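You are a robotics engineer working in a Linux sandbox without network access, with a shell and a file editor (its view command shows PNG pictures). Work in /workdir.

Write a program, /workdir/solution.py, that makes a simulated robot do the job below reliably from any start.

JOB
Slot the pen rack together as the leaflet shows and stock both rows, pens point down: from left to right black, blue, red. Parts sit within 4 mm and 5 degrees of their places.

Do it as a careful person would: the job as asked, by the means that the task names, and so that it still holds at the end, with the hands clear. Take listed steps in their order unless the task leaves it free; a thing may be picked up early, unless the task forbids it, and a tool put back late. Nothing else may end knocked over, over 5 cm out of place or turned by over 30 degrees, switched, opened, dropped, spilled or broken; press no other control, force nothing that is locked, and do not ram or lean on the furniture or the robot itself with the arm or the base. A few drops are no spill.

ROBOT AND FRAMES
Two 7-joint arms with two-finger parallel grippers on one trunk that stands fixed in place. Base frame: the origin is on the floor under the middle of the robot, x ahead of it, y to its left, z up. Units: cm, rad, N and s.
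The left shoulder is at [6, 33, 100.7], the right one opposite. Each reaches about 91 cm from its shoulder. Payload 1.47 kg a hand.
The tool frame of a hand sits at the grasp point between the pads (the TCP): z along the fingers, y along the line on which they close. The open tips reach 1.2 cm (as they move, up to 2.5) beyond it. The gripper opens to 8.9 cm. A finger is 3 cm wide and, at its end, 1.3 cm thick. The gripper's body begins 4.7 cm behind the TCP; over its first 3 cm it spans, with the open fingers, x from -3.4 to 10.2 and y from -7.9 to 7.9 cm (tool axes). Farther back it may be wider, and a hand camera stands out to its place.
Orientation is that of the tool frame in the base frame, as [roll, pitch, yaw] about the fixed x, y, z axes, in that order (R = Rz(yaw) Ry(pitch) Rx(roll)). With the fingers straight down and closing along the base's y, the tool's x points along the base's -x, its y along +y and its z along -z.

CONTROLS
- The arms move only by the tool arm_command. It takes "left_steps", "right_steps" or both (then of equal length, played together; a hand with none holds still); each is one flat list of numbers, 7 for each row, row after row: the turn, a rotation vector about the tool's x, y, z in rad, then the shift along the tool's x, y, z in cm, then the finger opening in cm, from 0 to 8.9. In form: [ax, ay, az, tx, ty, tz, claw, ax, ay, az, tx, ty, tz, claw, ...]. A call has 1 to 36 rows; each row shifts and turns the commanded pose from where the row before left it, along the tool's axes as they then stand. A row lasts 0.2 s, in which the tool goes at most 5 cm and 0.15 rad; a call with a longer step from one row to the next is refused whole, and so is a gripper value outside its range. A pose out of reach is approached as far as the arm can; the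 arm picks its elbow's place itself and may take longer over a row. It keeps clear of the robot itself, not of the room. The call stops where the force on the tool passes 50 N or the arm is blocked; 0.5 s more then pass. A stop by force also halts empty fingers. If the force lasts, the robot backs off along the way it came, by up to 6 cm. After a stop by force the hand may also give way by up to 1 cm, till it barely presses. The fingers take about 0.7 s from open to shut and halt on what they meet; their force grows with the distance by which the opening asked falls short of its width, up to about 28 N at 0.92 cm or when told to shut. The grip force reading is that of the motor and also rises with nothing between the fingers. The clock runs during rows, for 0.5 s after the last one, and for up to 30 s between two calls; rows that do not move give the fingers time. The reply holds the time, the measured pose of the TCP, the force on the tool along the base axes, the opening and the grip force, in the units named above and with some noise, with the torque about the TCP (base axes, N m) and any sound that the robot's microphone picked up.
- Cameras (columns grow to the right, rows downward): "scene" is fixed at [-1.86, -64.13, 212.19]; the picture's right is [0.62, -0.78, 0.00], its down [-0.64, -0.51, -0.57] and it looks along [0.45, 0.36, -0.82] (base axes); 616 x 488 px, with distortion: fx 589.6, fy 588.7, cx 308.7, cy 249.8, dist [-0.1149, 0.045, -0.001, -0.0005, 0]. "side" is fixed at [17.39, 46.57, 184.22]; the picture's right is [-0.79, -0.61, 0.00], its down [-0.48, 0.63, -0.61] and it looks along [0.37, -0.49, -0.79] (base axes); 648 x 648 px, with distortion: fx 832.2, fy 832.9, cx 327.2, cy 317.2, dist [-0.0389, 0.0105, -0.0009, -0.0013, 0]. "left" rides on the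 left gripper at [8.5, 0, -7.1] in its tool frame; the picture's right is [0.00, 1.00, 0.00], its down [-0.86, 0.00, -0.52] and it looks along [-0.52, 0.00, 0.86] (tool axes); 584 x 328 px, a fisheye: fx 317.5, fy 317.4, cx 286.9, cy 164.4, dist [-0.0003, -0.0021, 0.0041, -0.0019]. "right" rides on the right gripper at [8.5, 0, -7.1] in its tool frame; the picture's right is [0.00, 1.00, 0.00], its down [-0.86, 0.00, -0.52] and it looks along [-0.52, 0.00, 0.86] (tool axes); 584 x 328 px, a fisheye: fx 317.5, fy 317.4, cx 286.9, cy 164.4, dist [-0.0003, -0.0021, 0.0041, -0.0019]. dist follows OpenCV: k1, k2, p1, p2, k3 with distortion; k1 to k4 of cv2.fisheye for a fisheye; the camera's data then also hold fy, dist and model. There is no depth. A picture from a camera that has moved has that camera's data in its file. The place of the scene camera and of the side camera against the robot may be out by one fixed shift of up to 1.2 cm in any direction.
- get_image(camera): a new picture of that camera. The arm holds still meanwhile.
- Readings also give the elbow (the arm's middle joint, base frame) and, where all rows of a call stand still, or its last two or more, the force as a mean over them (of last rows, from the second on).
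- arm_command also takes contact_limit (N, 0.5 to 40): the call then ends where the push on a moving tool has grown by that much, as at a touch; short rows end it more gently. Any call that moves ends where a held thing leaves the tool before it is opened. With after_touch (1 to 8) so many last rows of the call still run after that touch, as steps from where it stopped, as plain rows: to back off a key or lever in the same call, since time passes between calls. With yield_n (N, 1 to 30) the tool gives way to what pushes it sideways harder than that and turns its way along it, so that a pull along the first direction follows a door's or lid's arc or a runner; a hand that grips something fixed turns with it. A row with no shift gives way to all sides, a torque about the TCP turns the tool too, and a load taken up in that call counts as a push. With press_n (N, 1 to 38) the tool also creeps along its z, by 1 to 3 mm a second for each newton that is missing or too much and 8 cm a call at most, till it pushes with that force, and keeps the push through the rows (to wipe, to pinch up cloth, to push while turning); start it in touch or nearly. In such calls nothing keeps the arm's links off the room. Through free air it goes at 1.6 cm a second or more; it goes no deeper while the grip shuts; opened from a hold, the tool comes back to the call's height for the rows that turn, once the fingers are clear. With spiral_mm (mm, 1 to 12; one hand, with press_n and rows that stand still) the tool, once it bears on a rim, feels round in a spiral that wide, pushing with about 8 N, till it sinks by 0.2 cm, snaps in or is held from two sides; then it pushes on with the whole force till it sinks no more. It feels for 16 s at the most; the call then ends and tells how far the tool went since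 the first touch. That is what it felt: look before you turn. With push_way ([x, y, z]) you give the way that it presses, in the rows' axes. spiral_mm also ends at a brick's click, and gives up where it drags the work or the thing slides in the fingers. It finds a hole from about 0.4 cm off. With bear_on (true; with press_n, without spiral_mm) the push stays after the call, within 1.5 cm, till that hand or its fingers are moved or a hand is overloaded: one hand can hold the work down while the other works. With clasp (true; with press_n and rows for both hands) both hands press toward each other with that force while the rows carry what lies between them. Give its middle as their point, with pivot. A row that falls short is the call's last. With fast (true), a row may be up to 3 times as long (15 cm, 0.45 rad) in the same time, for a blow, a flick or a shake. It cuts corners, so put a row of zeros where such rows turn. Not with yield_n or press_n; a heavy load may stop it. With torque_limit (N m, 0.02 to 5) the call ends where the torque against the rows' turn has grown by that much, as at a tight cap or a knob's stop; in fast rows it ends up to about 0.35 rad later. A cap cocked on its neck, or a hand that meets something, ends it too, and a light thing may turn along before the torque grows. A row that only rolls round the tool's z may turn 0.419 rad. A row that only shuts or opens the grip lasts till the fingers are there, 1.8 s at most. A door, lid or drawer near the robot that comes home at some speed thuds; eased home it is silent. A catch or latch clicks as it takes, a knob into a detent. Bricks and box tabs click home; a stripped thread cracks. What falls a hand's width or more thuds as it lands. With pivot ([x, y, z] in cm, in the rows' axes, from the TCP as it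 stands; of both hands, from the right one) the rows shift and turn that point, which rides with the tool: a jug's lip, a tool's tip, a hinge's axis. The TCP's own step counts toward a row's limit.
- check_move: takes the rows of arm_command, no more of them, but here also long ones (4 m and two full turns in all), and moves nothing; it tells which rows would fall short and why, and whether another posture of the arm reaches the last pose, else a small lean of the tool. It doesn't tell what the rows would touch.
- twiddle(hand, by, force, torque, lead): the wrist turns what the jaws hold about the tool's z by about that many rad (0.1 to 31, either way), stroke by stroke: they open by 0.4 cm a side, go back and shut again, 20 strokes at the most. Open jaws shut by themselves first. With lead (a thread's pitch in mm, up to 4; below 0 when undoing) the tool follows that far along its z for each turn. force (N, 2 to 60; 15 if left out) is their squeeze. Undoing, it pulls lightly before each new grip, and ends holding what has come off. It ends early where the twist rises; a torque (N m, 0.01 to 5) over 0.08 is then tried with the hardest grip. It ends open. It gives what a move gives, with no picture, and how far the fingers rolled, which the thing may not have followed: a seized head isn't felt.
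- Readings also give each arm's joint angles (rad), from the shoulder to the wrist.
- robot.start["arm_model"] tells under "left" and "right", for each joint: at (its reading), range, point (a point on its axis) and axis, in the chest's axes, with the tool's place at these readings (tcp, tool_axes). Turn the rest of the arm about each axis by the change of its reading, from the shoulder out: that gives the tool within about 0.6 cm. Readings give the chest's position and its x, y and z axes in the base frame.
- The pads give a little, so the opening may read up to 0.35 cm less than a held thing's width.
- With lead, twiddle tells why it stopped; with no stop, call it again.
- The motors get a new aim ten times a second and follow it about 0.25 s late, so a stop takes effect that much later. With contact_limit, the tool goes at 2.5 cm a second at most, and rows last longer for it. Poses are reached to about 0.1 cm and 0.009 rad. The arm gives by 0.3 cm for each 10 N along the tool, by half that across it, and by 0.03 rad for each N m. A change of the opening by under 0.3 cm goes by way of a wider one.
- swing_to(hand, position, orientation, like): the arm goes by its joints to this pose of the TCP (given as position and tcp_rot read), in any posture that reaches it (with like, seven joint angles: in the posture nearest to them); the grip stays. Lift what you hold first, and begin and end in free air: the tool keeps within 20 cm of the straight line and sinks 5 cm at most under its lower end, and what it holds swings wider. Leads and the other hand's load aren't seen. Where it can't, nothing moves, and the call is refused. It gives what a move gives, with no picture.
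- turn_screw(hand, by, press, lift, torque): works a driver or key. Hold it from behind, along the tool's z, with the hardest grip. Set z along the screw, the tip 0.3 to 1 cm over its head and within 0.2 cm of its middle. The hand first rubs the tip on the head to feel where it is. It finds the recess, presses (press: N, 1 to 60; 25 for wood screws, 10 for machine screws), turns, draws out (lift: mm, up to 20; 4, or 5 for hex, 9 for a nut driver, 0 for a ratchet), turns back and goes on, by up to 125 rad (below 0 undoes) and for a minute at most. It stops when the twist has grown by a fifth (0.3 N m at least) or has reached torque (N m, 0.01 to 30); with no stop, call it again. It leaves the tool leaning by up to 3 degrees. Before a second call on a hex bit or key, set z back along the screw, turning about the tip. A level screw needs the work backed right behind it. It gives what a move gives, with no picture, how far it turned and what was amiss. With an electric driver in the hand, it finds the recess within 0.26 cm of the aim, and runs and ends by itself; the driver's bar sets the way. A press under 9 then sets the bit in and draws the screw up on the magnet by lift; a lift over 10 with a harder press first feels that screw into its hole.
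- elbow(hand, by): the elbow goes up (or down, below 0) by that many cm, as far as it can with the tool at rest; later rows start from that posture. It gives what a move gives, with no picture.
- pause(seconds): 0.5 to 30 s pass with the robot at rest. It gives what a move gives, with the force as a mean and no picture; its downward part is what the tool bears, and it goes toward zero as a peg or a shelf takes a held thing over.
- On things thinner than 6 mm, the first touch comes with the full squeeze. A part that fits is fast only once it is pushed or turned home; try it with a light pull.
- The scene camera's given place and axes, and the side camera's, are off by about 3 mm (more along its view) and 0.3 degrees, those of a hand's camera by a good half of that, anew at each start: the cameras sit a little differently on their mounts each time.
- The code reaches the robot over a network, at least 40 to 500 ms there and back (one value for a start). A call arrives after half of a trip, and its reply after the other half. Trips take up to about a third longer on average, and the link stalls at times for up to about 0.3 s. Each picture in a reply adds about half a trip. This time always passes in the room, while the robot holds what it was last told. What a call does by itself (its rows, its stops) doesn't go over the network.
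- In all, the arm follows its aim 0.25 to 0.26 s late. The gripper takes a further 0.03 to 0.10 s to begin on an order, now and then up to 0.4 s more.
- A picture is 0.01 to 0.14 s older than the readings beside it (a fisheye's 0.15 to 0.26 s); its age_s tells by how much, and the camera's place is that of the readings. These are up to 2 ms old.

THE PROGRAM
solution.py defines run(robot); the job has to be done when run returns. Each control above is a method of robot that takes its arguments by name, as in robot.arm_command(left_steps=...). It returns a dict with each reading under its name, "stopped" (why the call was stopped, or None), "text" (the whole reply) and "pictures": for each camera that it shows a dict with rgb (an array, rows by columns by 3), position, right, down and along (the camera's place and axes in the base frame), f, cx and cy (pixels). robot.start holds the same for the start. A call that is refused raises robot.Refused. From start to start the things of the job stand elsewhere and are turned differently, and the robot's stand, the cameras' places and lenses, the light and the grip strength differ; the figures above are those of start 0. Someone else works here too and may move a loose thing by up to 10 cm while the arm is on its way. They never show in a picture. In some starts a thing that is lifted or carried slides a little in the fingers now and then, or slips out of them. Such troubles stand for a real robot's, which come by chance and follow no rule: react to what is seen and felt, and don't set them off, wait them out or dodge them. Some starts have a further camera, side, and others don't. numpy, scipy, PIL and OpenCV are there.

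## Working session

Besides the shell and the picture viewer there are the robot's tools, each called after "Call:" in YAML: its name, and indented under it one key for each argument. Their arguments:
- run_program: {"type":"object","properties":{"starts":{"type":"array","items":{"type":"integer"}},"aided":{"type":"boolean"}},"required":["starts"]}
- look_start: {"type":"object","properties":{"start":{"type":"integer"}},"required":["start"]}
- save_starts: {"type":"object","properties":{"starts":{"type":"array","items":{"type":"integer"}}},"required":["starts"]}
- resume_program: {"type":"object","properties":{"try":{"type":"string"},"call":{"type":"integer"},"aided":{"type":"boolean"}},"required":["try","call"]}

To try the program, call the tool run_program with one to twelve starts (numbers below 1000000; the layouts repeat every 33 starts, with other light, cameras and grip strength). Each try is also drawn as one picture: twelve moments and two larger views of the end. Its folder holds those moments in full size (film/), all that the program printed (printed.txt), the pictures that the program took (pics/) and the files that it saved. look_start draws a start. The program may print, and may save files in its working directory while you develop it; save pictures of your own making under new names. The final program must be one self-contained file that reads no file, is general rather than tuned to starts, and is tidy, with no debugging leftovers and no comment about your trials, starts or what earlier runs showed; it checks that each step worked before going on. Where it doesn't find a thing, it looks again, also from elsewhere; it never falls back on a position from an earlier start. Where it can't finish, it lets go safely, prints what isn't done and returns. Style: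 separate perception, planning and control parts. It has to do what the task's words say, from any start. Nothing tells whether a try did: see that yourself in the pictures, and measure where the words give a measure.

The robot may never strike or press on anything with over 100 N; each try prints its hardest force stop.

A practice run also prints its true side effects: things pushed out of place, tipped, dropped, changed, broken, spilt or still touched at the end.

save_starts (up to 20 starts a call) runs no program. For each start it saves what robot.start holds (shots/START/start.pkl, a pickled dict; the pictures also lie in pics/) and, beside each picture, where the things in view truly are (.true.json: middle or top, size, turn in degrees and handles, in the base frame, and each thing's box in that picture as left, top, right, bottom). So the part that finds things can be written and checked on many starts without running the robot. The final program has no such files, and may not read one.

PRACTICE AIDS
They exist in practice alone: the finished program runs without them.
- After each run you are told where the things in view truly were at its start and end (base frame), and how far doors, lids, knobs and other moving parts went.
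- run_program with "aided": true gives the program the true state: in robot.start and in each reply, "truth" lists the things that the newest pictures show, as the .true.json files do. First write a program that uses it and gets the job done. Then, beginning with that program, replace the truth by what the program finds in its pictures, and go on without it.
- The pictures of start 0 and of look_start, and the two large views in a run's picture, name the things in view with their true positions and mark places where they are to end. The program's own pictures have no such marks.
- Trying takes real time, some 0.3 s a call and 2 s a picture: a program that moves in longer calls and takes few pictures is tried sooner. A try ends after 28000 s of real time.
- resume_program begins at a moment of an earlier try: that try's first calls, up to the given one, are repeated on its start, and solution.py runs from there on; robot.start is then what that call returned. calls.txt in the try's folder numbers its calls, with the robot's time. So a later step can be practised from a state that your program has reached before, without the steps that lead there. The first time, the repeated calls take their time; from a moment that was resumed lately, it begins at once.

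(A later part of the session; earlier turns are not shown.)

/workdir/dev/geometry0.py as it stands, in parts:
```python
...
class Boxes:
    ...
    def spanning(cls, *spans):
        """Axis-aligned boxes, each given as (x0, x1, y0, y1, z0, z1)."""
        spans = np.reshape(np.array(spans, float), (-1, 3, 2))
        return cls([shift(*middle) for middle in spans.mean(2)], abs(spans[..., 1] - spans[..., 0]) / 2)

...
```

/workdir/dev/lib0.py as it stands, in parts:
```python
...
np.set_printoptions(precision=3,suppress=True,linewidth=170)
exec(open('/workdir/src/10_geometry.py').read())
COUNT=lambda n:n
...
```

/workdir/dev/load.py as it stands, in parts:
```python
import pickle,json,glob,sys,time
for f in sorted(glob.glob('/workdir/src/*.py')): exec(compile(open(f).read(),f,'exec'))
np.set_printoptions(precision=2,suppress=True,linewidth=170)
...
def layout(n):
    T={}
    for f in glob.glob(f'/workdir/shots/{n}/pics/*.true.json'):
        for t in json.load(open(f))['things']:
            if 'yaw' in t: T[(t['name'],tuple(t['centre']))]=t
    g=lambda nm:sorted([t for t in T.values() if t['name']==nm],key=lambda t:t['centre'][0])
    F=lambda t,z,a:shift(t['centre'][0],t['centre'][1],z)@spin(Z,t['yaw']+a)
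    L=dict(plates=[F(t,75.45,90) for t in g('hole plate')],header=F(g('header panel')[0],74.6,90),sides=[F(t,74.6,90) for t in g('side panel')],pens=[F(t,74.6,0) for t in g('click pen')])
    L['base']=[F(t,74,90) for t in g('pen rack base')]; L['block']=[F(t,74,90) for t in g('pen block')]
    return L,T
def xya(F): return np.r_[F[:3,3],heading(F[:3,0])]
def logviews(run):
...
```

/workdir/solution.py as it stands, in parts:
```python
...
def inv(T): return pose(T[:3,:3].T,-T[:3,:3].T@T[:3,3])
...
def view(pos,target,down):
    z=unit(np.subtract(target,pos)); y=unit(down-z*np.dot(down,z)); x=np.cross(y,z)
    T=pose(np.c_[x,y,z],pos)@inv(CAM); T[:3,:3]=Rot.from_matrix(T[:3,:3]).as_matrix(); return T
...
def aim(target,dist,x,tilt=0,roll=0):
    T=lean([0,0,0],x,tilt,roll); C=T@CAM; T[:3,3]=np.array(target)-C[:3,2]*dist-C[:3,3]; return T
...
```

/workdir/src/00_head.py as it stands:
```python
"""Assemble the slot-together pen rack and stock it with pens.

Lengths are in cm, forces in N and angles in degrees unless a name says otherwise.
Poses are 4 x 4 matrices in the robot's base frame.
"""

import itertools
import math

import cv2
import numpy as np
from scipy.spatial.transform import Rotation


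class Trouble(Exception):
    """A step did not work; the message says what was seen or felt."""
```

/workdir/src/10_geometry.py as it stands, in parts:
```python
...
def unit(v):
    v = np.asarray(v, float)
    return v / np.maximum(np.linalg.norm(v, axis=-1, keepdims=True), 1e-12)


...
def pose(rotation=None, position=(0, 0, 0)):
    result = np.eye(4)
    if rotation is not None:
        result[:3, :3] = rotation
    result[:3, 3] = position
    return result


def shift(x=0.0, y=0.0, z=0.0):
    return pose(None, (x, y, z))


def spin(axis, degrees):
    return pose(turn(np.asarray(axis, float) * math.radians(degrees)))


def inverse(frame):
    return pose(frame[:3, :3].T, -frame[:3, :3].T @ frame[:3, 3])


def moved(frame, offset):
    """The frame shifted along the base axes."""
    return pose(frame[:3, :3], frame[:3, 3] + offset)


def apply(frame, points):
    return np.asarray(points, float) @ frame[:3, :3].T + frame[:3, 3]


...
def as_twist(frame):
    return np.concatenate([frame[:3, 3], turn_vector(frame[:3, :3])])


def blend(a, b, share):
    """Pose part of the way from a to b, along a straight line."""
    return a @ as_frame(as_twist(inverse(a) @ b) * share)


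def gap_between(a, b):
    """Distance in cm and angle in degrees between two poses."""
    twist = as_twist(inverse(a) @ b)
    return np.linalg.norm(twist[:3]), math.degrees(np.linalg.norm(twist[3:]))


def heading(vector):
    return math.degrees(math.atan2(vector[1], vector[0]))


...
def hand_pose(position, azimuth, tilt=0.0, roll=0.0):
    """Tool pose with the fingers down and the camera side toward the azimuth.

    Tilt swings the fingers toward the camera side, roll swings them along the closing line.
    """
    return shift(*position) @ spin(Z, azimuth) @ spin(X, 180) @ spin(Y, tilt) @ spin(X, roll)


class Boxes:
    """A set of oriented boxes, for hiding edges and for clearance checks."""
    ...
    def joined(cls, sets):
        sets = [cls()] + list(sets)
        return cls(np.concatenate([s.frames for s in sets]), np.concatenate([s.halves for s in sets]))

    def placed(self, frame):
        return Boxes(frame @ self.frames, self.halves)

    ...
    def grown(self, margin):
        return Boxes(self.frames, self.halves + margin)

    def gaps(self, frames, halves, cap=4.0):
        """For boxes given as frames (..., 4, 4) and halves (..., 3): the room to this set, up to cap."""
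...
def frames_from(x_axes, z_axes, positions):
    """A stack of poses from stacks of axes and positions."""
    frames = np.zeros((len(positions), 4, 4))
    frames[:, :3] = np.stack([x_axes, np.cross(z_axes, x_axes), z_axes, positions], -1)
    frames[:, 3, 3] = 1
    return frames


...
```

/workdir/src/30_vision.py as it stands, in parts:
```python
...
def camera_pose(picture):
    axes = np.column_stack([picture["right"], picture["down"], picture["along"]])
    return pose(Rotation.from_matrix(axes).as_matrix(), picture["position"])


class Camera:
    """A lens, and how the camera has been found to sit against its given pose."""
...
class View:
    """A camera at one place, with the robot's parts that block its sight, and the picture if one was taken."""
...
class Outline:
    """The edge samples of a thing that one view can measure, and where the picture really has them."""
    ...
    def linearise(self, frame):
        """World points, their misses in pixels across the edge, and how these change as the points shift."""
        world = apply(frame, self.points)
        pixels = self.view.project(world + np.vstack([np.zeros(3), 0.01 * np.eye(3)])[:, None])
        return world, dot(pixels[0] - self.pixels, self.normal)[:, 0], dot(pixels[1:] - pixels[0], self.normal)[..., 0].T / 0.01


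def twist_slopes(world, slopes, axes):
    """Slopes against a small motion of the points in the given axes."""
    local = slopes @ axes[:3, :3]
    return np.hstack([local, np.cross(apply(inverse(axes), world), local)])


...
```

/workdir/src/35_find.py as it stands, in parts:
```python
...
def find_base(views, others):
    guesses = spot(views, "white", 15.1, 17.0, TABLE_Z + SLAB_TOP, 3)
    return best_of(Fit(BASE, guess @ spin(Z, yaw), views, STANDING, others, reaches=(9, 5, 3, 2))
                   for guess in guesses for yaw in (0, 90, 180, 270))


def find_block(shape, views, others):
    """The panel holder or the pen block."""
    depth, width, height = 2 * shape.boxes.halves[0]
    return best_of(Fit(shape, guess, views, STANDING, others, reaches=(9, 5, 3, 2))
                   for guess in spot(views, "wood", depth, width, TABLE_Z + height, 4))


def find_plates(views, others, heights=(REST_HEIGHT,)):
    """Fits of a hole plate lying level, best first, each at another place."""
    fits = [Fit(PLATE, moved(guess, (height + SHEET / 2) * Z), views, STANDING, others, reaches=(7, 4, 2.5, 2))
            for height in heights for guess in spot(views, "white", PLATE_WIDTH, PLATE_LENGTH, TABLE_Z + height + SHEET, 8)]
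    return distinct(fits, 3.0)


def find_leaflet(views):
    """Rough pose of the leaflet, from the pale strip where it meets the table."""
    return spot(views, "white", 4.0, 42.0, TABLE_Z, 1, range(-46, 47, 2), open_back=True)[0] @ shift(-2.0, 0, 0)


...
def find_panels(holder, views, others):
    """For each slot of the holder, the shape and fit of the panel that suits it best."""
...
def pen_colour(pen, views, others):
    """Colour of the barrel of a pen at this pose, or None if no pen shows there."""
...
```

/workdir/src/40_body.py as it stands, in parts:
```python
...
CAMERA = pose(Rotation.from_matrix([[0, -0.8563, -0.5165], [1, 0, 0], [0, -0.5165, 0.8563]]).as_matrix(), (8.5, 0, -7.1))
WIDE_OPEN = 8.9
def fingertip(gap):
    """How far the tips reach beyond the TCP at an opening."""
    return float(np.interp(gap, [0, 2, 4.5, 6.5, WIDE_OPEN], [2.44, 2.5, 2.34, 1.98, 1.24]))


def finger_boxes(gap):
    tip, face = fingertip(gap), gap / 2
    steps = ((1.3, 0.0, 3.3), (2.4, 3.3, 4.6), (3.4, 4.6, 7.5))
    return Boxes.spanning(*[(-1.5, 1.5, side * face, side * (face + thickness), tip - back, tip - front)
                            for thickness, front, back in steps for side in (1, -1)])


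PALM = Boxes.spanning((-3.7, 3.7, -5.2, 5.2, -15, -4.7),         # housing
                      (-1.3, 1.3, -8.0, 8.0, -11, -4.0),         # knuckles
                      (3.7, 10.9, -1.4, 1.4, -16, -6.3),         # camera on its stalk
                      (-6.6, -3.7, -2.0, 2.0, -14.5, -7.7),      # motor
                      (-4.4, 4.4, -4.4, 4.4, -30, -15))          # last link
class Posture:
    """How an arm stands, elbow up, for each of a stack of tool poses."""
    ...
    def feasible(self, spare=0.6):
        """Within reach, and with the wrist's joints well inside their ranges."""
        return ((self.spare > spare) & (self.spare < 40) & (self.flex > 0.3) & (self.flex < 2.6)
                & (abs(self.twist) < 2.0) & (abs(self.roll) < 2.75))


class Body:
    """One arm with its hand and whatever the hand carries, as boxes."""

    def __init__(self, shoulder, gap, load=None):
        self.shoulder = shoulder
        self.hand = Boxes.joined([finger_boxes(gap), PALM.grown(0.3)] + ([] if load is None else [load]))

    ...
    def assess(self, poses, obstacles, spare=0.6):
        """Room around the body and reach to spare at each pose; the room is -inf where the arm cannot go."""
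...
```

```bash
cd /workdir; sed -i 's/^from scipy.spatial.transform import Rotation/from scipy.sparse.csgraph import dijkstra\nfrom scipy.spatial.transform import Rotation/' src/00_head.py
python3 - <<'E'
s=open('/workdir/src/10_geometry.py').read()
a=s.index('def blend(a, b, share):'); b=s.index('def gap_between')
s=s[:a]+'''def line(a, b, step, degrees):
    """Poses along the straight way from a to b, both included, at most a step and an angle apart."""
    twist = as_twist(inverse(a) @ b)
    count = max(1, math.ceil(max(np.linalg.norm(twist[:3]) / step, math.degrees(np.linalg.norm(twist[3:])) / degrees)))
    shares = np.linspace(0, 1, count + 1)[:, None]
    rotations = Rotation.from_rotvec(shares * twist[3:]).as_matrix()
    return a @ frames_from(rotations[..., 0], rotations[..., 2], shares * twist[:3])


'''+s[b:]
open('/workdir/src/10_geometry.py','w').write(s)
E
cat > src/45_plan.py <<'E'
# ======================================================================
# Planning: routes, viewpoints and grasps
# ======================================================================

def plan_route(body, start, goal, obstacles):
    """Corner poses of a way from start to goal, with as much room as can be had."""
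    nodes = [start, goal]
    for end in (start, goal):
        inward = unit((body.shoulder - end[:3, 3]) * [1, 1, 0])
        for up, back in itertools.product((3, 7, 12, 18), (0, 4, 10)):
            nodes.append(moved(end, up * Z + back * inward))
        for height, back, tilt in itertools.product((96, 102, 108), (0, 8), (0, 20)):
            place = end[:3, 3] + back * inward
            nodes.append(hand_pose((place[0], place[1], height), heading(-inward), tilt))
    for share, height in itertools.product((0.3, 0.5, 0.7), (95, 100, 106)):
        for end in (start, goal, line(start, goal, 1e3, 90)[1]):
            nodes.append(moved(end, np.append((start * (1 - share) + goal * share)[:2, 3], height) - end[:3, 3]))
    nodes = np.array(nodes)
    rooms = body.assess(nodes, obstacles, 0.1)[0]
    distances = np.linalg.norm(nodes[:, None, :3, 3] - nodes[None, :, :3, 3], axis=2)
    angles = np.degrees(np.arccos(np.clip((np.einsum("aij,bij->ab", nodes[:, :3, :3], nodes[:, :3, :3]) - 1) / 2, -1, 1)))
    checked = {}

    def leg_is_free(a, b, margin):
        if (a, b) not in checked:
            poses = line(nodes[a], nodes[b], 1.0, 4.0)
            allowed = np.full(len(poses), np.inf)      # near its ends the way may be as tight as they are
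            for end in (0, 1):
                away = np.linalg.norm(poses[:, :3, 3] - nodes[end, :3, 3], axis=1)
                allowed = np.minimum(allowed, max(rooms[end], -0.5) - 0.1 + 0.2 * np.maximum(away - 3, 0))
            checked[a, b] = body.assess(poses, obstacles, 0.1)[0], allowed
        room, allowed = checked[a, b]
        return (room >= np.minimum(margin, allowed)).all()

    for margin in (3.0, 1.8, 0.8):
        usable = (rooms >= min(margin, max(0.0, rooms[:2].min()))) | (np.arange(len(nodes)) < 2)
        costs = np.where(usable & usable[:, None] & (angles < 170), np.hypot(distances, 0.3 * angles) + 6, 0)
        for _ in range(250):
            before, path = dijkstra(costs, indices=0, return_predecessors=True)[1], [1]
            while before[path[0]] >= 0:
                path.insert(0, before[path[0]])
            if path[0] != 0:
                break
            blocked = next((leg for leg in zip(path, path[1:]) if not leg_is_free(*sorted(leg), margin)), None)
            if blocked is None:
                return list(nodes[path[1:]])
            costs[blocked], costs[blocked[::-1]] = 0, 0
    raise Trouble("no free way for the arm")


def view_information(view, shape, frame, others, with_mount):
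    """What a picture from a view would tell about the thing's pose, and about the camera's mount."""
    outline = Outline(view, shape, frame, others, stride=3)
    world, _, slopes = outline.linearise(frame)
    rows = np.hstack([twist_slopes(world, slopes, frame)] + [-twist_slopes(world, slopes, view.pose)] * with_mount)
    return 3 * rows.T @ (rows * outline.weight[:, None]) / PIXEL_NOISE ** 2


def plan_viewpoints(body, camera, tool, targets, obstacles, count=1, with_mount=False, nearest=15.0):
    """Tool poses from which the hand's camera learns most about the targets.

    A target is a shape, its pose, the information had so far and the boxes that may hide it.
    """
    random, size = np.random.default_rng(1), 6000
    centre = np.mean([shape.boxes.placed(frame).frames[:, :3, 3].mean(0) for shape, frame, _, _ in targets], 0)
    outward = unit(random.normal(size=(size, 3)))
    outward[:, 2] = 0.3 + abs(outward[:, 2])
    eyes = centre + unit(outward) * random.uniform(nearest, nearest + 18, (size, 1))
    along = unit(unit(centre - eyes) + 0.13 * random.normal(size=(size, 3)))
    tools = frames_from(unit(np.cross(along, random.normal(size=(size, 3)))), along, eyes) @ inverse(CAMERA)
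    tools = tools[(tools[:, 2, 2] < -0.25) & Posture(body.shoulder, tools).feasible(2.0)][:900]
    tools = tools[body.assess(tools, obstacles)[0] > 2.0][:130]
    if not len(tools):
        raise Trouble("no place to look from")
    gains = [[view_information(View(camera, option @ CAMERA, body.hand.placed(option)), shape, frame, others, with_mount)
              for shape, frame, _, others in targets] for option in tools]
    known, chosen = [information for _, _, information, _ in targets], []
    for _ in range(count):
        travel = np.array([gap_between(tool, option) for option in tools]) @ [0.015, 0.006]
        best = int(np.argmax(np.linalg.slogdet(np.add(gains, known))[1].sum(1) - travel))
        tool, known = tools[best], np.add(known, gains[best])
        chosen.append(tool)
    return chosen


class Grasp:
    """A tool pose in a thing's axes, the opening on the way in, the width held, and how awkward it is."""

    def __init__(self, tool, opening, width, cost):
        self.tool, self.opening, self.width, self.cost = tool, opening, width, cost


def sheet_grasps(shape, spots, azimuths, tilts):
    """Pinches of an upright panel from above that keep the palm clear of it."""
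    grasps = [Grasp(hand_pose(spot, azimuth, tilt), 2.4, SHEET, cost + abs(tilt) / 80)
              for (spot, cost), azimuth, tilt in itertools.product(spots, azimuths, tilts)]
    return [grasp for grasp in grasps if shape.boxes.gaps(grasp.tool @ PALM.frames, PALM.halves).min() > 0.45]


def hole_grasps():
    """Pinches of a plate through two of its pen holes, with the lower corners of the fingertips."""
    grasps = []
    for (y, apart, cost), azimuth, tilt in itertools.product(((0, 7.2, 0), (1.8, 3.6, 0.5), (-1.8, 3.6, 0.5)), (0, 180), range(20, 56, 5)):
        width, sine, cosine = apart - HOLE, math.sin(math.radians(tilt)), math.cos(math.radians(tilt))
        corner = (0, y, SHEET / 2 - (HOLE - 0.12) * sine * cosine)
        tool = shift(*corner) @ spin(Z, azimuth) @ shift(-(HOLE - 0.12) * (sine * sine - 0.5), 0, 0) @ hand_pose((0, 0, 0), 0, tilt)
        grasps.append(Grasp(tool @ shift(1.5, 0, -fingertip(width)), width + 0.6, width, cost + abs(tilt - 35) / 60))
    return grasps


SIDE_GRASPS = sheet_grasps(SIDE, [((x, 0, z), (z - 8.3) / 3 + abs(x - 1.2) / 4) for x in (0.6, 1.2) for z in (8.3, 8.8, 9.3)],
                           (0, 180), range(-35, 36, 5))
HEADER_GRASPS = sheet_grasps(HEADER, [((0, y, z), (z - 11.3) / 4 + abs(y) / 6) for y in (-3, -1.5, 0, 1.5, 3) for z in (11.3, 12, 12.7)],
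                             (90, -90), range(-45, 46, 5))
PLATE_GRASPS = hole_grasps()
PEN_GRASPS = [Grasp(hand_pose((0, 0, 11.7), 0, tilt) @ shift(0, 0, -1.0), 2.6, 1.0, abs(tilt) / 100) for tilt in range(-50, 51, 10)]


def rate_strokes(shoulder, grasps, frames, rise, obstacles):
    """How well each grasp suits each of the frames, all along an upright stroke: grasps by frames."""
    ratings = np.zeros((len(grasps), len(frames)))
    for opening in {grasp.opening for grasp in grasps}:
        chosen = [index for index, grasp in enumerate(grasps) if grasp.opening == opening]
        tools = np.array([[[moved(frame @ grasps[index].tool, up * Z) for up in np.linspace(0, rise, 4)]
                           for frame in frames] for index in chosen])
        room, spare = (values.reshape(tools.shape[:3]).min(2) for values in Body(shoulder, opening).assess(tools, obstacles))
        ratings[chosen] = np.where(room > 0.05, np.minimum(room, 1.2) + 0.2 * np.minimum(spare, 3), -np.inf)
    return ratings


E
cat > src/50_control.py <<'E'
# ======================================================================
# Control: the hands
# ======================================================================

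SHOULDERS = {"left": (6.0, 33.0, 0.0), "right": (6.0, -33.0, 0.0)}      # from the chest


class Hand:
    """One arm: its latest readings, the pose last commanded, its camera and the thing it holds."""

    def __init__(self, robot, name):
        self.robot, self.name, self.other = robot, name, None
        self.side = 1 if name == "left" else -1
        self.shoulder = np.add(robot.start["chest position"], SHOULDERS[name])
        self.load = self.load_in_tool = None
        self.read(robot.start)
        self.aim, self.opening = self.tool, min(self.gap, WIDE_OPEN)
        picture = robot.start["pictures"][name]
        self.camera = Camera(picture)
        self.camera_offset = (self.tool @ CAMERA)[:3, 3] - picture["position"]      # pictures against readings

    def read(self, reply):
        self.tool = pose(Rotation.from_euler("xyz", reply[self.name + "_tcp_rot"]).as_matrix(), reply[self.name + "_position"])
        self.gap, self.force = reply[self.name + "_finger_gap"], np.array(reply[self.name + "_contact_force"])
        self.joints = np.array(reply[self.name + "_joint angles"])
        if self.load is not None:
            self.load.frame = self.tool @ self.load_in_tool

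    def call(self, control, **arguments):
        try:
            reply = getattr(self.robot, control)(**arguments)
        except self.robot.Refused as refusal:
            raise Trouble(f"the {self.name} arm refused a move: {refusal}") from None
        self.read(reply)
        self.other.read(reply)
        return reply

    def body(self, loaded=True):
        load = self.load.shape.boxes.placed(self.load_in_tool) if loaded and self.load is not None else None
        return Body(self.shoulder, self.gap, load)

    def boxes(self):
        return self.body().boxes(self.tool)

    def hold(self, thing):
        self.load, self.load_in_tool = thing, inverse(self.tool) @ thing.frame

    def send(self, poses, **options):
        """Play one row to each pose; returns why the arm stopped early, or None."""
        for first in range(0, len(poses), 36):
            rows = []
            for target in poses[first:first + 36]:
                twist = as_twist(inverse(self.aim) @ target)
                rows += [*twist[3:], *twist[:3], self.opening]
                self.aim = target
            reply = self.call("arm_command", **{self.name + "_steps": [float(value) for value in rows]}, **options)
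            if reply["stopped"] or "press_n" in options or "yield_n" in options:
                self.aim = self.tool
            if reply["stopped"]:
                return reply["stopped"]
        return None

    def through(self, corners, step, degrees=7.5, rests=1):
        """Row poses along straight legs through the corners, resting at each."""
        poses = [self.aim]
        for corner in corners:
            poses += list(line(poses[-1], corner, step, degrees)[1:]) + [corner] * rests
        return poses[1:]

    def go(self, *corners, step=3.0):
        """Move through free air and come to rest."""
        stopped = self.send(self.through(corners, step) + [corners[-1]])
        if stopped:
            raise Trouble(f"the {self.name} arm {stopped}")
        if gap_between(self.tool, self.aim)[0] > 0.8:
            self.aim = self.tool
            raise Trouble(f"the {self.name} arm fell short of its goal")

    def feel(self, target, limit=3.0, step=0.4):
        """Move slowly and stop at a touch; returns whether there was one."""
        return bool(self.send(self.through([target], step, 1.5, rests=0), contact_limit=limit))

    def settle(self, target, tolerance=0.06, tries=3):
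        """Creep to a nearby pose, correcting by the readings."""
        for _ in range(tries):
            self.go(target, step=0.5)
            if gap_between(self.tool, target)[0] < tolerance:
                break
            self.aim = moved(self.aim, 0.8 * (self.tool - target)[:3, 3])

    def grip(self, opening):
        self.opening = opening
        self.send([self.aim])

    def swing(self, target):
        """Go to a pose by the joints, into the elbow-up posture."""
        posture, way = Posture(self.shoulder, target[None]), target[:3, 3] - self.shoulder
        like = [-self.side * math.atan2(way[1], way[0]), 0.3, 0.0, 1.6, -self.side * posture.twist[0], posture.flex[0],
                self.side * posture.roll[0]]
        reply = self.call("swing_to", hand=self.name, position=target[:3, 3].tolist(), like=[float(angle) for angle in like],
                          orientation=Rotation.from_matrix(target[:3, :3]).as_euler("xyz").tolist())
        self.aim = self.tool if reply["stopped"] else target
        if reply["stopped"]:
            raise Trouble(f"the {self.name} arm {reply['stopped']}")

    def look(self):
        picture = self.robot.get_image(camera=self.name)["pictures"][self.name]
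        blocked = Boxes.joined(Body(hand.shoulder, hand.gap, margin=0.1).boxes(hand.tool) for hand in (self, self.other))
        return View(self.camera, moved(camera_pose(picture), self.camera_offset), blocked, picture["rgb"])


E
python3 - <<'E'
s=open('/workdir/src/40_body.py').read()
s=s.replace('''    def __init__(self, shoulder, gap, load=None):
        self.shoulder = shoulder
        self.hand = Boxes.joined([finger_boxes(gap), PALM.grown(0.3)] + ([] if load is None else [load]))''','''    def __init__(self, shoulder, gap, load=None, margin=0.0):
        self.shoulder = shoulder
        self.hand = Boxes.joined([finger_boxes(gap).grown(margin), PALM.grown(0.3)] + ([] if load is None else [load]))''')
open('/workdir/src/40_body.py','w').write(s)
E
cat > dev/tail.py <<'E'
# ---------------------------------------------------------------- development harness
import pickle, time, sys, traceback, os
np.set_printoptions(precision=2, suppress=True, linewidth=170)
class EndOfLog(BaseException): pass
class Recorder:
    def __init__(s, robot, replay=None, upto=0):
        s.robot=robot; s.Refused=robot.Refused if robot else type('Refused',(Exception,),{})
        s.old=pickle.load(open(replay,'rb'))[:upto+1] if replay else []
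        s.start=s.old[0][2] if s.old else robot.start
        s.log=[('start',{},s.start)]; s.time=0; s.truth=s.start.get('truth')
    def __getattr__(s,n):
        def f(**k):
            i=len(s.log)
            if i<len(s.old):
                m,k0,o=s.old[i]
                if m!=n or k0.keys()!=k.keys(): raise EndOfLog(f'replay differs at {i}: {m} {list(k0)} vs {n} {list(k)}')
                if 'refused' in o: s.log.append((n,k,o)); raise s.Refused(o['refused'])
            else:
                if s.robot is None: raise EndOfLog('end')
                try: o=getattr(s.robot,n)(**k)
                except s.Refused as e:
                    s.log.append((n,k,{'refused':str(e)})); raise
            s.log.append((n,k,o)); s.time=o.get('time',s.time)
            if 'truth' in o: s.truth=o['truth']
            return o
        return f
REC=None
def note(*a): print(f'[{len(REC.log)-1} {REC.time:.0f}s]',*a)
def rpy(F): return np.r_[F[:3,3],Rotation.from_matrix(F[:3,:3]).as_euler('xyz',degrees=True)]
def tw(F): t=as_twist(F); return np.r_[t[:3],np.degrees(t[3:])]
def extra(o): return ' | '.join(l for l in o['text'].split('\n') if not l.startswith(('left_','right_','time','chest','left joints','right joints')))[:400]
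_call=Hand.call
def call(self,control,**k):
    o=_call(self,control,**k); opts={a:b for a,b in k.items() if not a.endswith('_steps') and control=='arm_command'}
    if opts or o.get('stopped') or extra(o) or VERBOSE: note(self.name[0],control[:5],opts,self.tool[:3,3],'F',self.force,'gap',self.gap,extra(o))
    return o
Hand.call=call
VERBOSE=False
_run=globals().get('main_run') or run
def run(robot,replay=REPLAY):
    global REC
    REC=Recorder(robot,*replay); t=time.process_time()
    try: _run(REC)
    except EndOfLog as e: print('ENDOFLOG',e)
    except Exception: traceback.print_exc(file=sys.stdout)
    finally:
        note('cpu',round(time.process_time()-t))
        if robot: pickle.dump(REC.log,open('log.pkl','wb'))
E
cat > dev/build.py <<'E'
"""build.py [exp.py] [--replay RUN CALL] [--final]"""
import sys,glob
a=sys.argv[1:]; src=''.join(open(f).read() for f in sorted(glob.glob('/workdir/src/*.py')))
if '--final' in a: open('/workdir/solution.py','w').write(src.rstrip()+'\n'); sys.exit()
rep=()
if '--replay' in a: i=a.index('--replay'); rep=(f'/workdir/runs/{a[i+1]}/log.pkl',int(a[i+2])); a=a[:i]+a[i+3:]
out='/workdir/solution.py'
if '--out' in a: i=a.index('--out'); out=a[i+1]; a=a[:i]+a[i+2:]
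open(out,'w').write(src+''.join(open(f).read()+'\n' for f in a)+f'REPLAY={rep!r}\n'+open('/workdir/dev/tail.py').read())
E
python3 -c "
exec(open('/workdir/dev/load.py').read()); print(len(SIDE_GRASPS),len(HEADER_GRASPS),len(PLATE_GRASPS))
for g in PLATE_GRASPS[:8]:
    t=fingertip(g.width); c=apply(g.tool,(-1.5,0,t)); a=g.tool[:3,0]; b=-g.tool[:3,2]
    print(c,c[0]+a[0]*(.25-c[2])/a[2],c[0]+b[0]*(.25-c[2])/b[2])
"
```

```text
112 474 48
[ 0.51  0.   -0.18] 1.6964995537794312 0.35649955377943054
[ 0.43  0.   -0.26] 1.5313353969799626 0.19133539697996266
[ 0.34  0.   -0.33] 1.3400000000000007 1.1102230246251565e-16
[ 0.23  0.   -0.38] 1.1283069920563962 -0.21169300794360368
[ 0.12  0.   -0.41] 0.9026885580736868 -0.4373114419263132
[ 0.    0.   -0.42] 0.6700000000000002 -0.6699999999999997
[-0.12  0.   -0.41] 0.4373114419263133 -0.9026885580736865
[-0.23  0.   -0.38] 0.21169300794360385 -1.128306992056396
```

```bash
cd /workdir; sed -i 's/shift(-(HOLE - 0.12) \* (sine \* sine - 0.5), 0, 0)/shift((HOLE - 0.12) * (sine * sine - 0.5), 0, 0)/' src/45_plan.py
cat > src/38_scene.py <<'E'
# ======================================================================
# Perception: what stands where
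# ======================================================================

# The table, and the room to either side in front of it, where shop furniture may stand.
FURNITURE = Boxes.spanning((40, 125, -90, 110, TABLE_Z - 10, TABLE_Z), (-10, 46, 52, 120, 0, 101), (-10, 40, -120, -75, 0, 101))


class Thing:
    """A part or a stand, its pose, and the thing that carries it, if any."""

    def __init__(self, name, shape, frame, carrier=None, colour=None):
        self.name, self.shape, self.frame, self.carrier, self.colour = name, shape, frame, carrier, colour
        self.held = False

    @property
    def boxes(self):
        return self.shape.boxes.placed(self.frame)


class Scene:
    """Everything on the table, as found in pictures from above."""

    def __init__(self, views):
        self.things = []
        self.leaflet = self.add("leaflet", LEAFLET, find_leaflet(views))
        self.base = self.add("base", BASE, self.required("base", find_base(views, self.boxes())))
        self.holder = self.add("panel holder", HOLDER, self.required("panel holder", find_block(HOLDER, views, self.boxes())))
        self.block = self.add("pen block", PEN_BLOCK, self.required("pen block", find_block(PEN_BLOCK, views, self.boxes())))
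        for shape, fit in find_panels(self.holder.frame, views, self.boxes(self.holder)):
            if fit.support > 0.4:
                self.add("header" if shape is HEADER else "side panel", shape, fit.frame, self.holder)
        for fit in find_plates(views, self.boxes())[:2]:
            if fit.support > 0.55:
                self.add("hole plate", PLATE, fit.frame)
        pens = [self.add("pen", PEN, self.block.frame @ hole, self.block) for hole in BLOCK_HOLES]
        for pen in pens:
            pen.frame = Fit(PEN, pen.frame, views, IN_HOLE, self.boxes(pen), reaches=(4, 2)).frame
            pen.colour = pen_colour(pen.frame, views, self.boxes(pen))

    @staticmethod
    def required(name, fit):
        if fit.support < 0.4:
            raise Trouble(f"the {name} is not to be seen")
        return fit.frame

    def add(self, *description):
        self.things.append(Thing(*description))
        return self.things[-1]

    def of(self, shape):
        return [thing for thing in self.things if thing.shape is shape]

    def boxes(self, *without):
        return Boxes.joined(thing.boxes for thing in self.things if thing not in without)

    def relocate(self, thing, frame):
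        """Give a thing a new pose; what it carries goes along."""
        change = frame @ inverse(thing.frame)
        for other in self.things:
            if other is thing or other.carrier is thing:
                other.frame = change @ other.frame


E
cat > dev/x1.py <<'E'
class Job:
    def __init__(self, robot):
        self.left, self.right = self.hands = Hand(robot, "left"), Hand(robot, "right")
        self.left.other, self.right.other = self.right, self.left
        self.scene = None
    def obstacles(self, hand, *without):
        return Boxes.joined([FURNITURE, self.scene.boxes(hand.load, hand.other.load, *without), hand.other.boxes().grown(1.5)])
    def travel(self, hand, goal, step=3.0):
        t=time.process_time(); r=plan_route(hand.body(), hand.aim, goal, self.obstacles(hand)); t=time.process_time()-t
        hand.go(*r, step=step); note(hand.name[0],'travel',len(r),rpy(hand.tool),'err',tw(inverse(goal)@hand.tool),'q',hand.joints,round(t,1))
    def home(self, hand):
        self.travel(hand, hand_pose((50, hand.side*32, 108), 0, 0), 4.5)
    def wake(self):
        for hand in self.hands:
            hand.opening = WIDE_OPEN
            above = moved(hand.aim, max(0, 111 - hand.aim[2, 3]) * Z)
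            hand.go(above, pose(above[:3, :3], (50, hand.side * 30, 111)), step=4.5)
            hand.swing(hand_pose((63, hand.side * 19, 108), 0, 25))
        for hand in self.hands: hand.go(hand.aim)
        self.views = [hand.look() for hand in self.hands]
        t=time.process_time(); self.scene = Scene(self.views); self.show(); note('scene cpu',time.process_time()-t)
    def show(self):
        for t in self.scene.things: print('   ',t.name,t.colour or '',rpy(t.frame))
    def calibrate(self):
        base=self.scene.base
        for hand in self.hands:
            self.home(hand.other)
            prior=np.diag(np.concatenate([STANDING,MOUNT_SPREAD])**-2.0)
            for tool in plan_viewpoints(hand.body(),hand.camera,hand.aim,[(BASE,base.frame,prior,self.scene.boxes(base))],self.obstacles(hand),4,True):
                self.travel(hand,tool,4.5); self.views.append(hand.look())
        f=Fit(BASE,base.frame,self.views,STANDING,self.scene.boxes(base),reaches=(7,4,2.5,2),free=[h.camera for h in self.hands]); base.frame=f.frame
        note('calib',rpy(f.frame),f.hits,f.counts,[tw(h.camera.error) for h in self.hands],'sd',np.sqrt(np.diag(np.linalg.inv(f.information)))*100)
    def refit(self,thing,views,spread,**k):
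        f=Fit(thing.shape,thing.frame,views,spread,self.scene.boxes(thing),**k)
        note('refit',thing.name,rpy(f.frame),'d',tw(inverse(thing.frame)@f.frame),f.hits,f.counts); thing.frame=f.frame; return f
    def inspect(self,hand,things,count=1,nearest=15.):
        targets=[(t.shape,t.frame,np.diag(STANDING**-2.0),self.scene.boxes(t)) for t in things]
        if hand.other.load: targets=[(a,b,c,Boxes.joined([d,hand.other.body(False).boxes(hand.other.tool)])) for a,b,c,d in targets]
        views=[]
        for tool in plan_viewpoints(hand.body(),hand.camera,hand.aim,targets,self.obstacles(hand),count,nearest=nearest):
            self.travel(hand,tool,4.5); views.append(hand.look())
        return views
    def choose(self,thing,grasps,targets,rise,drop,hands=None):
        best=[]
        ob=Boxes.joined([FURNITURE,self.scene.boxes(thing)])
        for hand in hands or self.hands:
            r=rate_strokes(hand.shoulder,grasps,[thing.frame],rise,ob)[:,0]
            if targets: r=np.minimum(r,rate_strokes(hand.shoulder,grasps,targets,drop,ob).max(1))
            r=r-[g.cost for g in grasps]; i=int(r.argmax()); best.append((r[i],hand,grasps[i]))
        r,hand,g=max(best,key=lambda b:b[0]); note('choose',thing.name,hand.name,round(r,2),rpy(g.tool)); return hand,g
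    def pick(self,hand,thing,g,spread,rise,axes=None):
        self.home(hand.other)
        views=self.inspect(hand,[thing]); self.refit(thing,views,spread)
        hand.grip(g.opening)
        self.travel(hand,moved(thing.frame@g.tool,rise*Z)); views.append(hand.look()); self.refit(thing,views,spread)
        goal=thing.frame@g.tool
        hand.feel(moved(goal,1.0*Z),4,.5); hand.settle(moved(goal,1.0*Z)); note('above',tw(inverse(goal)@hand.tool))
        hand.feel(goal,3,.15); note('at',tw(inverse(goal)@hand.tool)); hand.look()
        hand.grip(0); note('gripped',hand.gap,hand.force,tw(inverse(goal)@hand.tool)); hand.hold(thing); thing.carrier=None; hand.look()
        hand.go(moved(hand.aim,rise*Z),step=.8); note('lifted',hand.gap,hand.force)
    def in_hand(self,hand,views):
        f=self.refit(hand.load,views,np.array([.4,.05,.4,.01,.1,.01]),axes=hand.tool@shift(0,0,1),reaches=(10,5,3,2)); hand.hold(hand.load); return f
def run(robot):
    j=Job(robot); j.wake(); j.calibrate(); S=j.scene
    p=min(S.of(PLATE),key=lambda t:t.frame[0,3]); was=p.frame
    hand,g=j.choose(p,PLATE_GRASPS,[],4,0); j.pick(hand,p,g,STANDING,4); j.in_hand(hand,[hand.look()])
    if abs(hand.gap-g.width)<.4:
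        a=hand.aim; hand.go(moved(a,8*Z)); hand.go(a); j.in_hand(hand,[hand.look()])
        hand.feel(moved(hand.aim,-4.1*Z),3,.2)
    hand.grip(g.opening); hand.load=None; hand.go(moved(hand.aim,4*Z),step=1); j.refit(p,[hand.look()],STANDING)
    j.home(j.right)
    t=min(S.of(SIDE),key=lambda t:t.frame[0,3]); seat=S.base.frame@SIDE_SEATS[0]
    hand,g=j.choose(t,SIDE_GRASPS,[seat],5,5); j.pick(hand,t,g,np.array([.3,.15,.05,.05,.004,.02]),5)
    j.travel(hand,moved(seat,3.0*Z)@inverse(hand.load_in_tool))
    views=j.inspect(hand.other,[t,S.base])+[hand.look()]; j.in_hand(hand,views); j.refit(S.base,views,STANDING)
    seat=S.base.frame@SIDE_SEATS[0]; hand.settle(moved(seat,1.7*Z)@inverse(hand.load_in_tool)); note('aligned',tw(inverse(seat)@t.frame))
    views=[h.look() for h in j.hands]; j.in_hand(hand,views); note('aligned',tw(inverse(seat)@t.frame))
    hand.feel(moved(hand.aim,-1.8*Z),3,.1); note('down',tw(inverse(seat)@t.frame))
    if (inverse(seat)@t.frame)[2,3]>.5:
        hand.send([hand.aim]*3,press_n=8,spiral_mm=2,push_way=(-hand.aim[2,:3]).tolist()); note('spiral',tw(inverse(seat)@t.frame))
    views=[h.look() for h in j.hands]; j.in_hand(hand,views); j.refit(S.base,views,STANDING)
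    hand.grip(2.4); hand.load=None; hand.go(moved(hand.aim,6*Z),step=1)
    j.refit(t,[h.look() for h in j.hands],np.array([.3,.15,.3,.05,.04,.02])); note('free',tw(inverse(S.base.frame@SIDE_SEATS[0])@t.frame))
E
python3 dev/build.py dev/x1.py && python3 -m pyflakes solution.py; python3 - <<'E'
exec(open('/workdir/dev/load.py').read())
V,cams,l=logviews('005_start1')
print([(i,v.name,v.pose[:3,3].round(0)) for i,v in enumerate(V[:21])])
t=time.time(); S=Scene([V[0],V[15],V[11],V[20]]); print(time.time()-t)
for t in S.things: print(t.name,t.colour,xya(t.frame))
E
```

```text
[(0, 'left', array([ 61.,  26., 112.])), (1, 'left', array([ 58.,  26., 103.])), (2, 'left', array([ 42.,  26., 100.])), (3, 'left', array([38., 26., 93.])), (4, 'left', array([39., 27., 93.])), (5, 'left', array([42., 18., 96.])), (6, 'left', array([ 55.,  10., 110.])), (7, 'left', array([ 61.,   2., 102.])), (8, 'left', array([61.,  2., 94.])), (9, 'left', array([48.,  2., 95.])), (10, 'left', array([61.,  8., 94.])), (11, 'left', array([ 72.,  -2., 100.])), (12, 'left', array([74., -3., 92.])), (13, 'left', array([ 70.,  -0., 108.])), (14, 'left', array([ 50.,  20., 112.])), (15, 'right', array([ 58., -19., 112.])), (16, 'right', array([ 58., -19., 104.])), (17, 'right', array([ 42., -25., 100.])), (18, 'right', array([ 60.,  -8., 112.])), (19, 'right', array([ 73., -12., 104.])), (20, 'right', array([ 45., -35., 115.]))]
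10.30173945426941
leaflet None [ 87.   -10.14  74.     4.  ]
base None [61.15  2.1  73.9  -0.44]
panel holder None [61.81 26.66 73.9  -0.09]
pen block None [ 58.34 -18.36  74.02 -25.1 ]
side panel None [57.28 26.67 74.49 90.86]
side panel None [ 61.8   26.77  74.5  -90.27]
header None [66.42 26.63 74.42 -0.07]
hole plate None [79.31 -3.46 75.34 -4.  ]
hole plate None [73.17 -3.03 75.29 -4.02]
pen red [ 58.09 -13.45  74.79 -25.1 ]
pen black [ 56.25 -17.34  74.63 -25.1 ]
pen blue [ 54.56 -20.91  74.81 -25.1 ]
pen blue [ 62.35 -15.57  74.82 -25.1 ]
pen red [ 60.48 -19.39  74.62 -25.1 ]
pen black [ 58.66 -23.33  74.74 -25.1 ]
python3.13: No module named pyflakes
```

Call:
run_program:
  starts: [1,20,13]
  aided: true

```text
start 1: the program ran to its end; ended at 68 s after 24 calls; force stops 0; side effects: none; picture: runs/008_start1/film.png
truly, at the start (base frame, cm): side panel middle [57.1, 26.6, 80.8], turned 0.0 degrees; hole plate middle [72.9, -3.1, 75.4], turned -94.0 degrees; side panel middle [61.6, 26.6, 80.8], turned -180.0 degrees; hole plate middle [79.1, -3.5, 75.4], turned -94.0 degrees; header panel middle [66.5, 26.6, 80.8], turned -90.0 degrees; click pen middle [57.8, -13.7, 81.7], turned -115.0 degrees; click pen middle [56.2, -17.5, 81.7], turned -45.0 degrees; click pen middle [54.5, -21.1, 81.7], turned 25.0 degrees; click pen middle [62.2, -15.5, 81.7], turned 95.0 degrees; click pen middle [60.3, -19.4, 81.7], turned 165.0 degrees; click pen middle [58.6, -23.3, 81.7], turned -125.0 degrees; panel holder middle [61.6, 26.6, 75.0], turned -90.0 degrees; pen rack base middle [61.0, 2.0, 76.7], turned -90.0 degrees
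truly, at the end (base frame, cm): side panel middle [57.1, 26.6, 80.8], turned 0.0 degrees; hole plate middle [72.9, -3.1, 75.4], turned -94.0 degrees; side panel middle [61.6, 26.6, 80.8], turned -180.0 degrees; hole plate middle [79.1, -3.5, 75.4], turned -94.0 degrees; header panel middle [66.5, 26.6, 80.8], turned -90.0 degrees; click pen middle [54.9, -13.1, 81.7], turned -118.0 degrees; click pen middle [54.4, -17.0, 81.7], turned -32.0 degrees; click pen middle [53.5, -20.8, 81.7], turned 38.0 degrees; click pen middle [59.9, -13.7, 81.7], turned 110.0 degrees; click pen middle [58.7, -17.7, 81.7], turned -177.0 degrees; click pen middle [58.1, -22.2, 81.7], turned -113.0 degrees; pen rack base middle [61.0, 2.0, 76.7], turned -90.0 degrees; pen block middle [56.7, -17.4, 76.5], turned -102.0 degrees; plate rest middle [76.0, -3.3, 74.6], turned -94.0 degrees; leaflet middle [95.8, -6.4, 87.3], turned -86.0 degrees; panel holder middle [61.6, 26.6, 75.0], turned -90.0 degrees
   0.7  -1.15 -1.22]
    pen  [60.12 29.04 74.6  -0.85 -0.83 -1.21]
    pen  [60.09 24.8  74.58  1.05  0.3  -1.21]
    pen  [65.05 33.13 74.6  -0.   -0.01 -1.21]
    pen  [64.96 28.93 74.6  -0.   -0.01 -1.21]
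    pen  [64.87 24.73 74.6  -0.   -0.01 -1.21]
[8 18s] scene cpu 8.953810897999999
[9 30s] r travel 1 [ 50.   -32.29 108.03 179.97   0.     0.  ] err [ 0.    0.29 -0.03 -0.03  0.    0.  ] q [ 0.11 -0.13 -0.09  1.86 -0.01  1.41  0.03] 0.0
[10 34s] l travel 1 [ 59.57   3.26  83.25 163.69   8.31  77.81] err [ 0.12  0.03 -0.06 -0.07  0.26 -0.  ] q [ 0.55  0.46 -0.06  1.94  0.18  0.43  1.73] 0.0
[12 40s] l travel 2 [  58.52    1.27   83.31 -170.8    10.71  -89.61] err [ 0.01  0.17 -0.   -0.22 -0.04  0.16] q [ 0.38  0.63  0.3   1.59 -0.52  0.98 -0.66] 0.0
[14 44s] l travel 1 [  59.75    3.63   86.6  -152.12  -29.62 -143.64] err [ 0.09  0.08 -0.   -0.14 -0.16 -0.05] q [-0.53  0.84  1.03  1.8  -0.01  0.7  -2.1 ] 0.0
[16 47s] l travel 1 [  61.29    3.5    83.1  -174.47    3.09 -149.83] err [ 0.12  0.07 -0.06 -0.08 -0.04 -0.  ] q [-0.01  0.7   0.62  1.62 -0.51  0.87 -1.82] 0.0
[18 53s] l travel 1 [ 49.96  32.07 108.05 179.98  -0.11  -0.17] err [-0.04 -0.07 -0.05 -0.02  0.11  0.17] q [-0.33 -0.14  0.33  1.86  0.05  1.41 -0.02] 0.0
[19 57s] r travel 1 [ 59.66   3.32  83.18 163.92   8.59  77.52] err [ 0.2   0.08  0.01  0.2  -0.09  0.19] q [ 0.54  0.72  0.2   1.46 -0.54  0.99 -0.38] 0.0
[21 64s] r travel 2 [  59.05   -1.17   84.18 -153.67   47.44  -80.79] err [ 0.07  0.03 -0.03 -0.1  -0.22  0.05] q [0.04 0.5  0.46 2.   1.65 0.38 0.47] 0.0
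[23 68s] r travel 1 [  62.76   -4.72   86.39  141.69   -1.38 -139.29] err [ 0.02 -0.1   0.01 -0.05 -0.02 -0.2 ] q [0.24 0.98 0.02 0.94 0.57 1.58 2.59] 0.0
Traceback (most recent call last):
  File "solution.py", line 1182, in run
    try: _run(REC)
         ~~~~^^^^^
  File "solution.py", line 1118, in run
    j=Job(robot); j.wake(); j.calibrate(); S=j.scene
                            ~~~~~~~~~~~^^
  File "solution.py", line 1084, in calibrate
    self.travel(hand,tool,4.5); self.views.append(hand.look())
    ~~~~~~~~~~~^^^^^^^^^^^^^^^
  File "solution.py", line 1063, in travel
    t=time.process_time(); r=plan_route(hand.body(), hand.aim, goal, self.obstacles(hand)); t=time.process_time()-t
                             ~~~~~~~~~~^^^^^^^^^^^^^^^^^^^^^^^^^^^^^^^^^^^^^^^^^^^^^^^^^^^
  File "solution.py", line 861, in plan_route
    raise Trouble("no free way for the arm")
<run_path>.Trouble: no free way for the arm
[24 68s] cpu 11

start 20: the program ran to its end; ended at 86 s after 39 calls; force stops 0; side effects: none; picture: runs/008_start20/film.png
truly, at the start (base frame, cm): side panel middle [55.6, 27.6, 80.8], turned 2.0 degrees; hole plate middle [76.0, 9.8, 75.4], turned -102.0 degrees; side panel middle [60.1, 27.7, 80.8], turned -178.0 degrees; hole plate middle [82.0, 8.5, 75.4], turned -102.0 degrees; header panel middle [65.0, 27.9, 80.8], turned -88.0 degrees; click pen middle [65.2, -9.6, 81.7], turned -81.0 degrees; click pen middle [66.0, -13.6, 81.7], turned -11.0 degrees; click pen middle [66.6, -17.6, 81.7], turned 59.0 degrees; click pen middle [69.9, -8.6, 81.7], turned 129.0 degrees; click pen middle [70.5, -12.9, 81.7], turned -161.0 degrees; click pen middle [71.3, -17.1, 81.7], turned -91.0 degrees; panel holder middle [60.1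, 27.7, 75.0], turned -88.0 degrees; pen rack base middle [61.0, 7.0, 76.7], turned -90.0 degrees
truly, at the end (base frame, cm): side panel middle [55.6, 27.6, 80.8], turned 2.0 degrees; hole plate middle [76.0, 9.8, 75.4], turned -102.0 degrees; side panel middle [60.1, 27.7, 80.8], turned -178.0 degrees; hole plate middle [82.0, 8.5, 75.4], turned -102.0 degrees; header panel middle [65.0, 27.9, 80.8], turned -88.0 degrees; click pen middle [65.2, -9.6, 81.7], turned -81.0 degrees; click pen middle [66.0, -13.6, 81.7], turned -11.0 degrees; click pen middle [66.6, -17.6, 81.7], turned 59.0 degrees; click pen middle [69.9, -8.6, 81.7], turned 129.0 degrees; click pen middle [70.5, -12.9, 81.7], turned -161.0 degrees; click pen middle [71.3, -17.1, 81.7], turned -91.0 degrees; pen rack base middle [61.0, 7.0, 76.7], turned -90.0 degrees; plate rest middle [79.0, 9.2, 74.6], turned -102.0 degrees; pen block middle [68.2, -13.2, 76.5], turned -81.0 degrees; panel holder middle [60.1, 27.7, 75.0], turned -88.0 degrees; leaflet middle [100.7, 1.9, 87.3], turned -84.0 degrees
5 295 270 229 273 299 265 279 275] [222 279 327 321 257 305 331 293 299 320] [array([-0.12, -0.01,  0.13,  0.  ,  0.03,  0.06]), array([ 0.18, -0.17, -0.11, -0.03,  0.07, -0.17])] sd [0.16 0.13 0.25 0.03 0.03 0.03 0.5  0.46 0.4  0.02 0.03 0.03 0.42 0.61 0.4  0.03 0.02 0.03]
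[26 67s] choose hole plate left -inf [  0.17   0.     2.32 180.   -20.     0.  ]
[27 71s] r travel 1 [  50.16  -31.98  107.94 -179.68    0.      0.  ] err [ 0.16 -0.02  0.06  0.32  0.    0.  ] q [ 0.87 -0.18 -0.77  1.85 -0.12  1.42  0.13] 0.0
[28 74s] l travel 1 [  61.55    2.87   89.3  -162.2    -9.22   -1.83] err [ 0.   -0.    0.04  0.1  -0.01 -0.03] q [ 0.97  0.71 -0.52  1.37 -0.02  1.16  0.56] 0.0
[29 74s] refit hole plate [66.58  6.76 75.45  0.    0.01 -0.15] d [ 0.09  0.1  -0.   -0.    0.01  0.67] [104] [104]
[31 77s] l travel 2 [  66.8     6.73   81.78 -179.68  -19.94   -0.52] err [ 0.04  0.03  0.01  0.2  -0.05  0.34] q [ 0.78  0.67 -0.39  1.71  0.16  0.49  0.37] 0.0
[32 77s] refit hole plate [66.58  6.77 75.45 -0.    0.02 -0.16] d [-0.    0.   -0.   -0.    0.01 -0.  ] [104   1] [104  47]
[33 80s] l arm_c {'contact_limit': 4} [66.74  6.81 78.8 ] F [-0.1 -0.8 -0.2] gap 6.28 
[34 81s] above [ 0.32 -0.04 -0.97  0.2  -0.04  0.34]
[35 82s] l arm_c {'contact_limit': 3} [66.78  6.81 78.42] F [-0.5  0.4 -0.3] gap 6.28 stopped in row 6 (left hand): the force on the tool changed by as much as was asked; the commanded pose now lies on the row's line, as far along as the tool got
[35 82s] at [ 0.24 -0.05 -0.6   0.08 -0.04  0.34]
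[37 84s] gripped 0.03 [-1.4  0.3  7.9] [ 0.4  -0.07 -0.94 -0.01  0.18 -0.04]
[39 86s] l arm_c {} [66.78  6.71 79.44] F [1.3 0.  0.9] gap 0.03 stopped in row 3 (left hand): the held thing left the tool; the commanded pose is now the measured one
Traceback (most recent call last):
  File "solution.py", line 1182, in run
    try: _run(REC)
         ~~~~^^^^^
  File "solution.py", line 1120, in run
    hand,g=j.choose(p,PLATE_GRASPS,[],4,0); j.pick(hand,p,g,STANDING,4); j.in_hand(hand,[hand.look()])
                                            ~~~~~~^^^^^^^^^^^^^^^^^^^^^
  File "solution.py", line 1114, in pick
    hand.go(moved(hand.aim,rise*Z),step=.8); note('lifted',hand.gap,hand.force)
    ~~~~~~~^^^^^^^^^^^^^^^^^^^^^^^^^^^^^^^^
  File "solution.py", line 1017, in go
    raise Trouble(f"the {self.name} arm {stopped}")
<run_path>.Trouble: the left arm stopped in row 3 (left hand): the held thing left the tool; the commanded pose is now the measured one
[39 86s] cpu 12

start 13: the program ran to its end; ended at 16 s after 8 calls; force stops 0; side effects: none; picture: runs/008_start13/film.png
truly, at the start (base frame, cm): side panel middle [56.5, 24.1, 80.8], turned -14.0 degrees; hole plate middle [76.0, -7.0, 75.4], turned -88.0 degrees; side panel middle [60.9, 23.0, 80.8], turned 166.0 degrees; hole plate middle [82.2, -6.7, 75.4], turned -88.0 degrees; header panel middle [65.6, 21.8, 80.8], turned -104.0 degrees; click pen middle [60.6, -17.1, 81.7], turned -88.0 degrees; click pen middle [60.8, -21.2, 81.7], turned -18.0 degrees; click pen middle [60.9, -25.3, 81.7], turned 52.0 degrees; click pen middle [65.3, -16.7, 81.7], turned 122.0 degrees; click pen middle [65.4, -21.1, 81.7], turned -168.0 degrees; click pen middle [65.6, -25.4, 81.7], turned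 -98.0 degrees; arm sleeve pack middle [33.0, 65.0, 97.6]; arm sleeve pack middle [17.0, 65.0, 98.1], turned -1.0 degrees; date bag middle [31.0, 65.6, 65.4], turned 3.0 degrees; pen block middle [63.1, -21.1, 76.5], turned -88.0 degrees; pen rack base middle [61.0, -3.0, 76.7], turned -90.0 degrees
truly, at the end (base frame, cm): side panel middle [56.5, 24.1, 80.8], turned -14.0 degrees; hole plate middle [76.0, -7.0, 75.4], turned -88.0 degrees; side panel middle [60.9, 23.0, 80.8], turned 166.0 degrees; hole plate middle [82.2, -6.7, 75.4], turned -88.0 degrees; header panel middle [65.6, 21.8, 80.8], turned -104.0 degrees; click pen middle [60.6, -17.1, 81.7], turned -88.0 degrees; click pen middle [60.8, -21.2, 81.7], turned -18.0 degrees; click pen middle [60.9, -25.3, 81.7], turned 52.0 degrees; click pen middle [65.3, -16.7, 81.7], turned 122.0 degrees; click pen middle [65.4, -21.1, 81.7], turned -168.0 degrees; click pen middle [65.6, -25.4, 81.7], turned -98.0 degrees; pen block middle [63.1, -21.1, 76.5], turned -88.0 degrees; panel holder middle [60.9, 23.0, 75.0], turned -104.0 degrees; pen rack base middle [61.0, -3.0, 76.7], turned -90.0 degrees; plate rest middle [79.1, -6.9, 74.6], turned -88.0 degrees; leaflet middle [96.5, -8.2, 87.3], turned -90.0 degrees
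Traceback (most recent call last):
  File "solution.py", line 1182, in run
    try: _run(REC)
         ~~~~^^^^^
  File "solution.py", line 1118, in run
    j=Job(robot); j.wake(); j.calibrate(); S=j.scene
                  ~~~~~~^^
  File "solution.py", line 1075, in wake
    t=time.process_time(); self.scene = Scene(self.views); self.show(); note('scene cpu',time.process_time()-t)
                                        ~~~~~^^^^^^^^^^^^
  File "solution.py", line 697, in __init__
    self.holder = self.add("panel holder", HOLDER, self.required("panel holder", find_block(HOLDER, views, self.boxes())))
                                                   ~~~~~~~~~~~~~^^^^^^^^^^^^^^^^^^^^^^^^^^^^^^^^^^^^^^^^^^^^^^^^^^^^^^^^^
  File "solution.py", line 713, in required
    raise Trouble(f"the {name} is not to be seen")
<run_path>.Trouble: the panel holder is not to be seen
[8 16s] cpu 4
```

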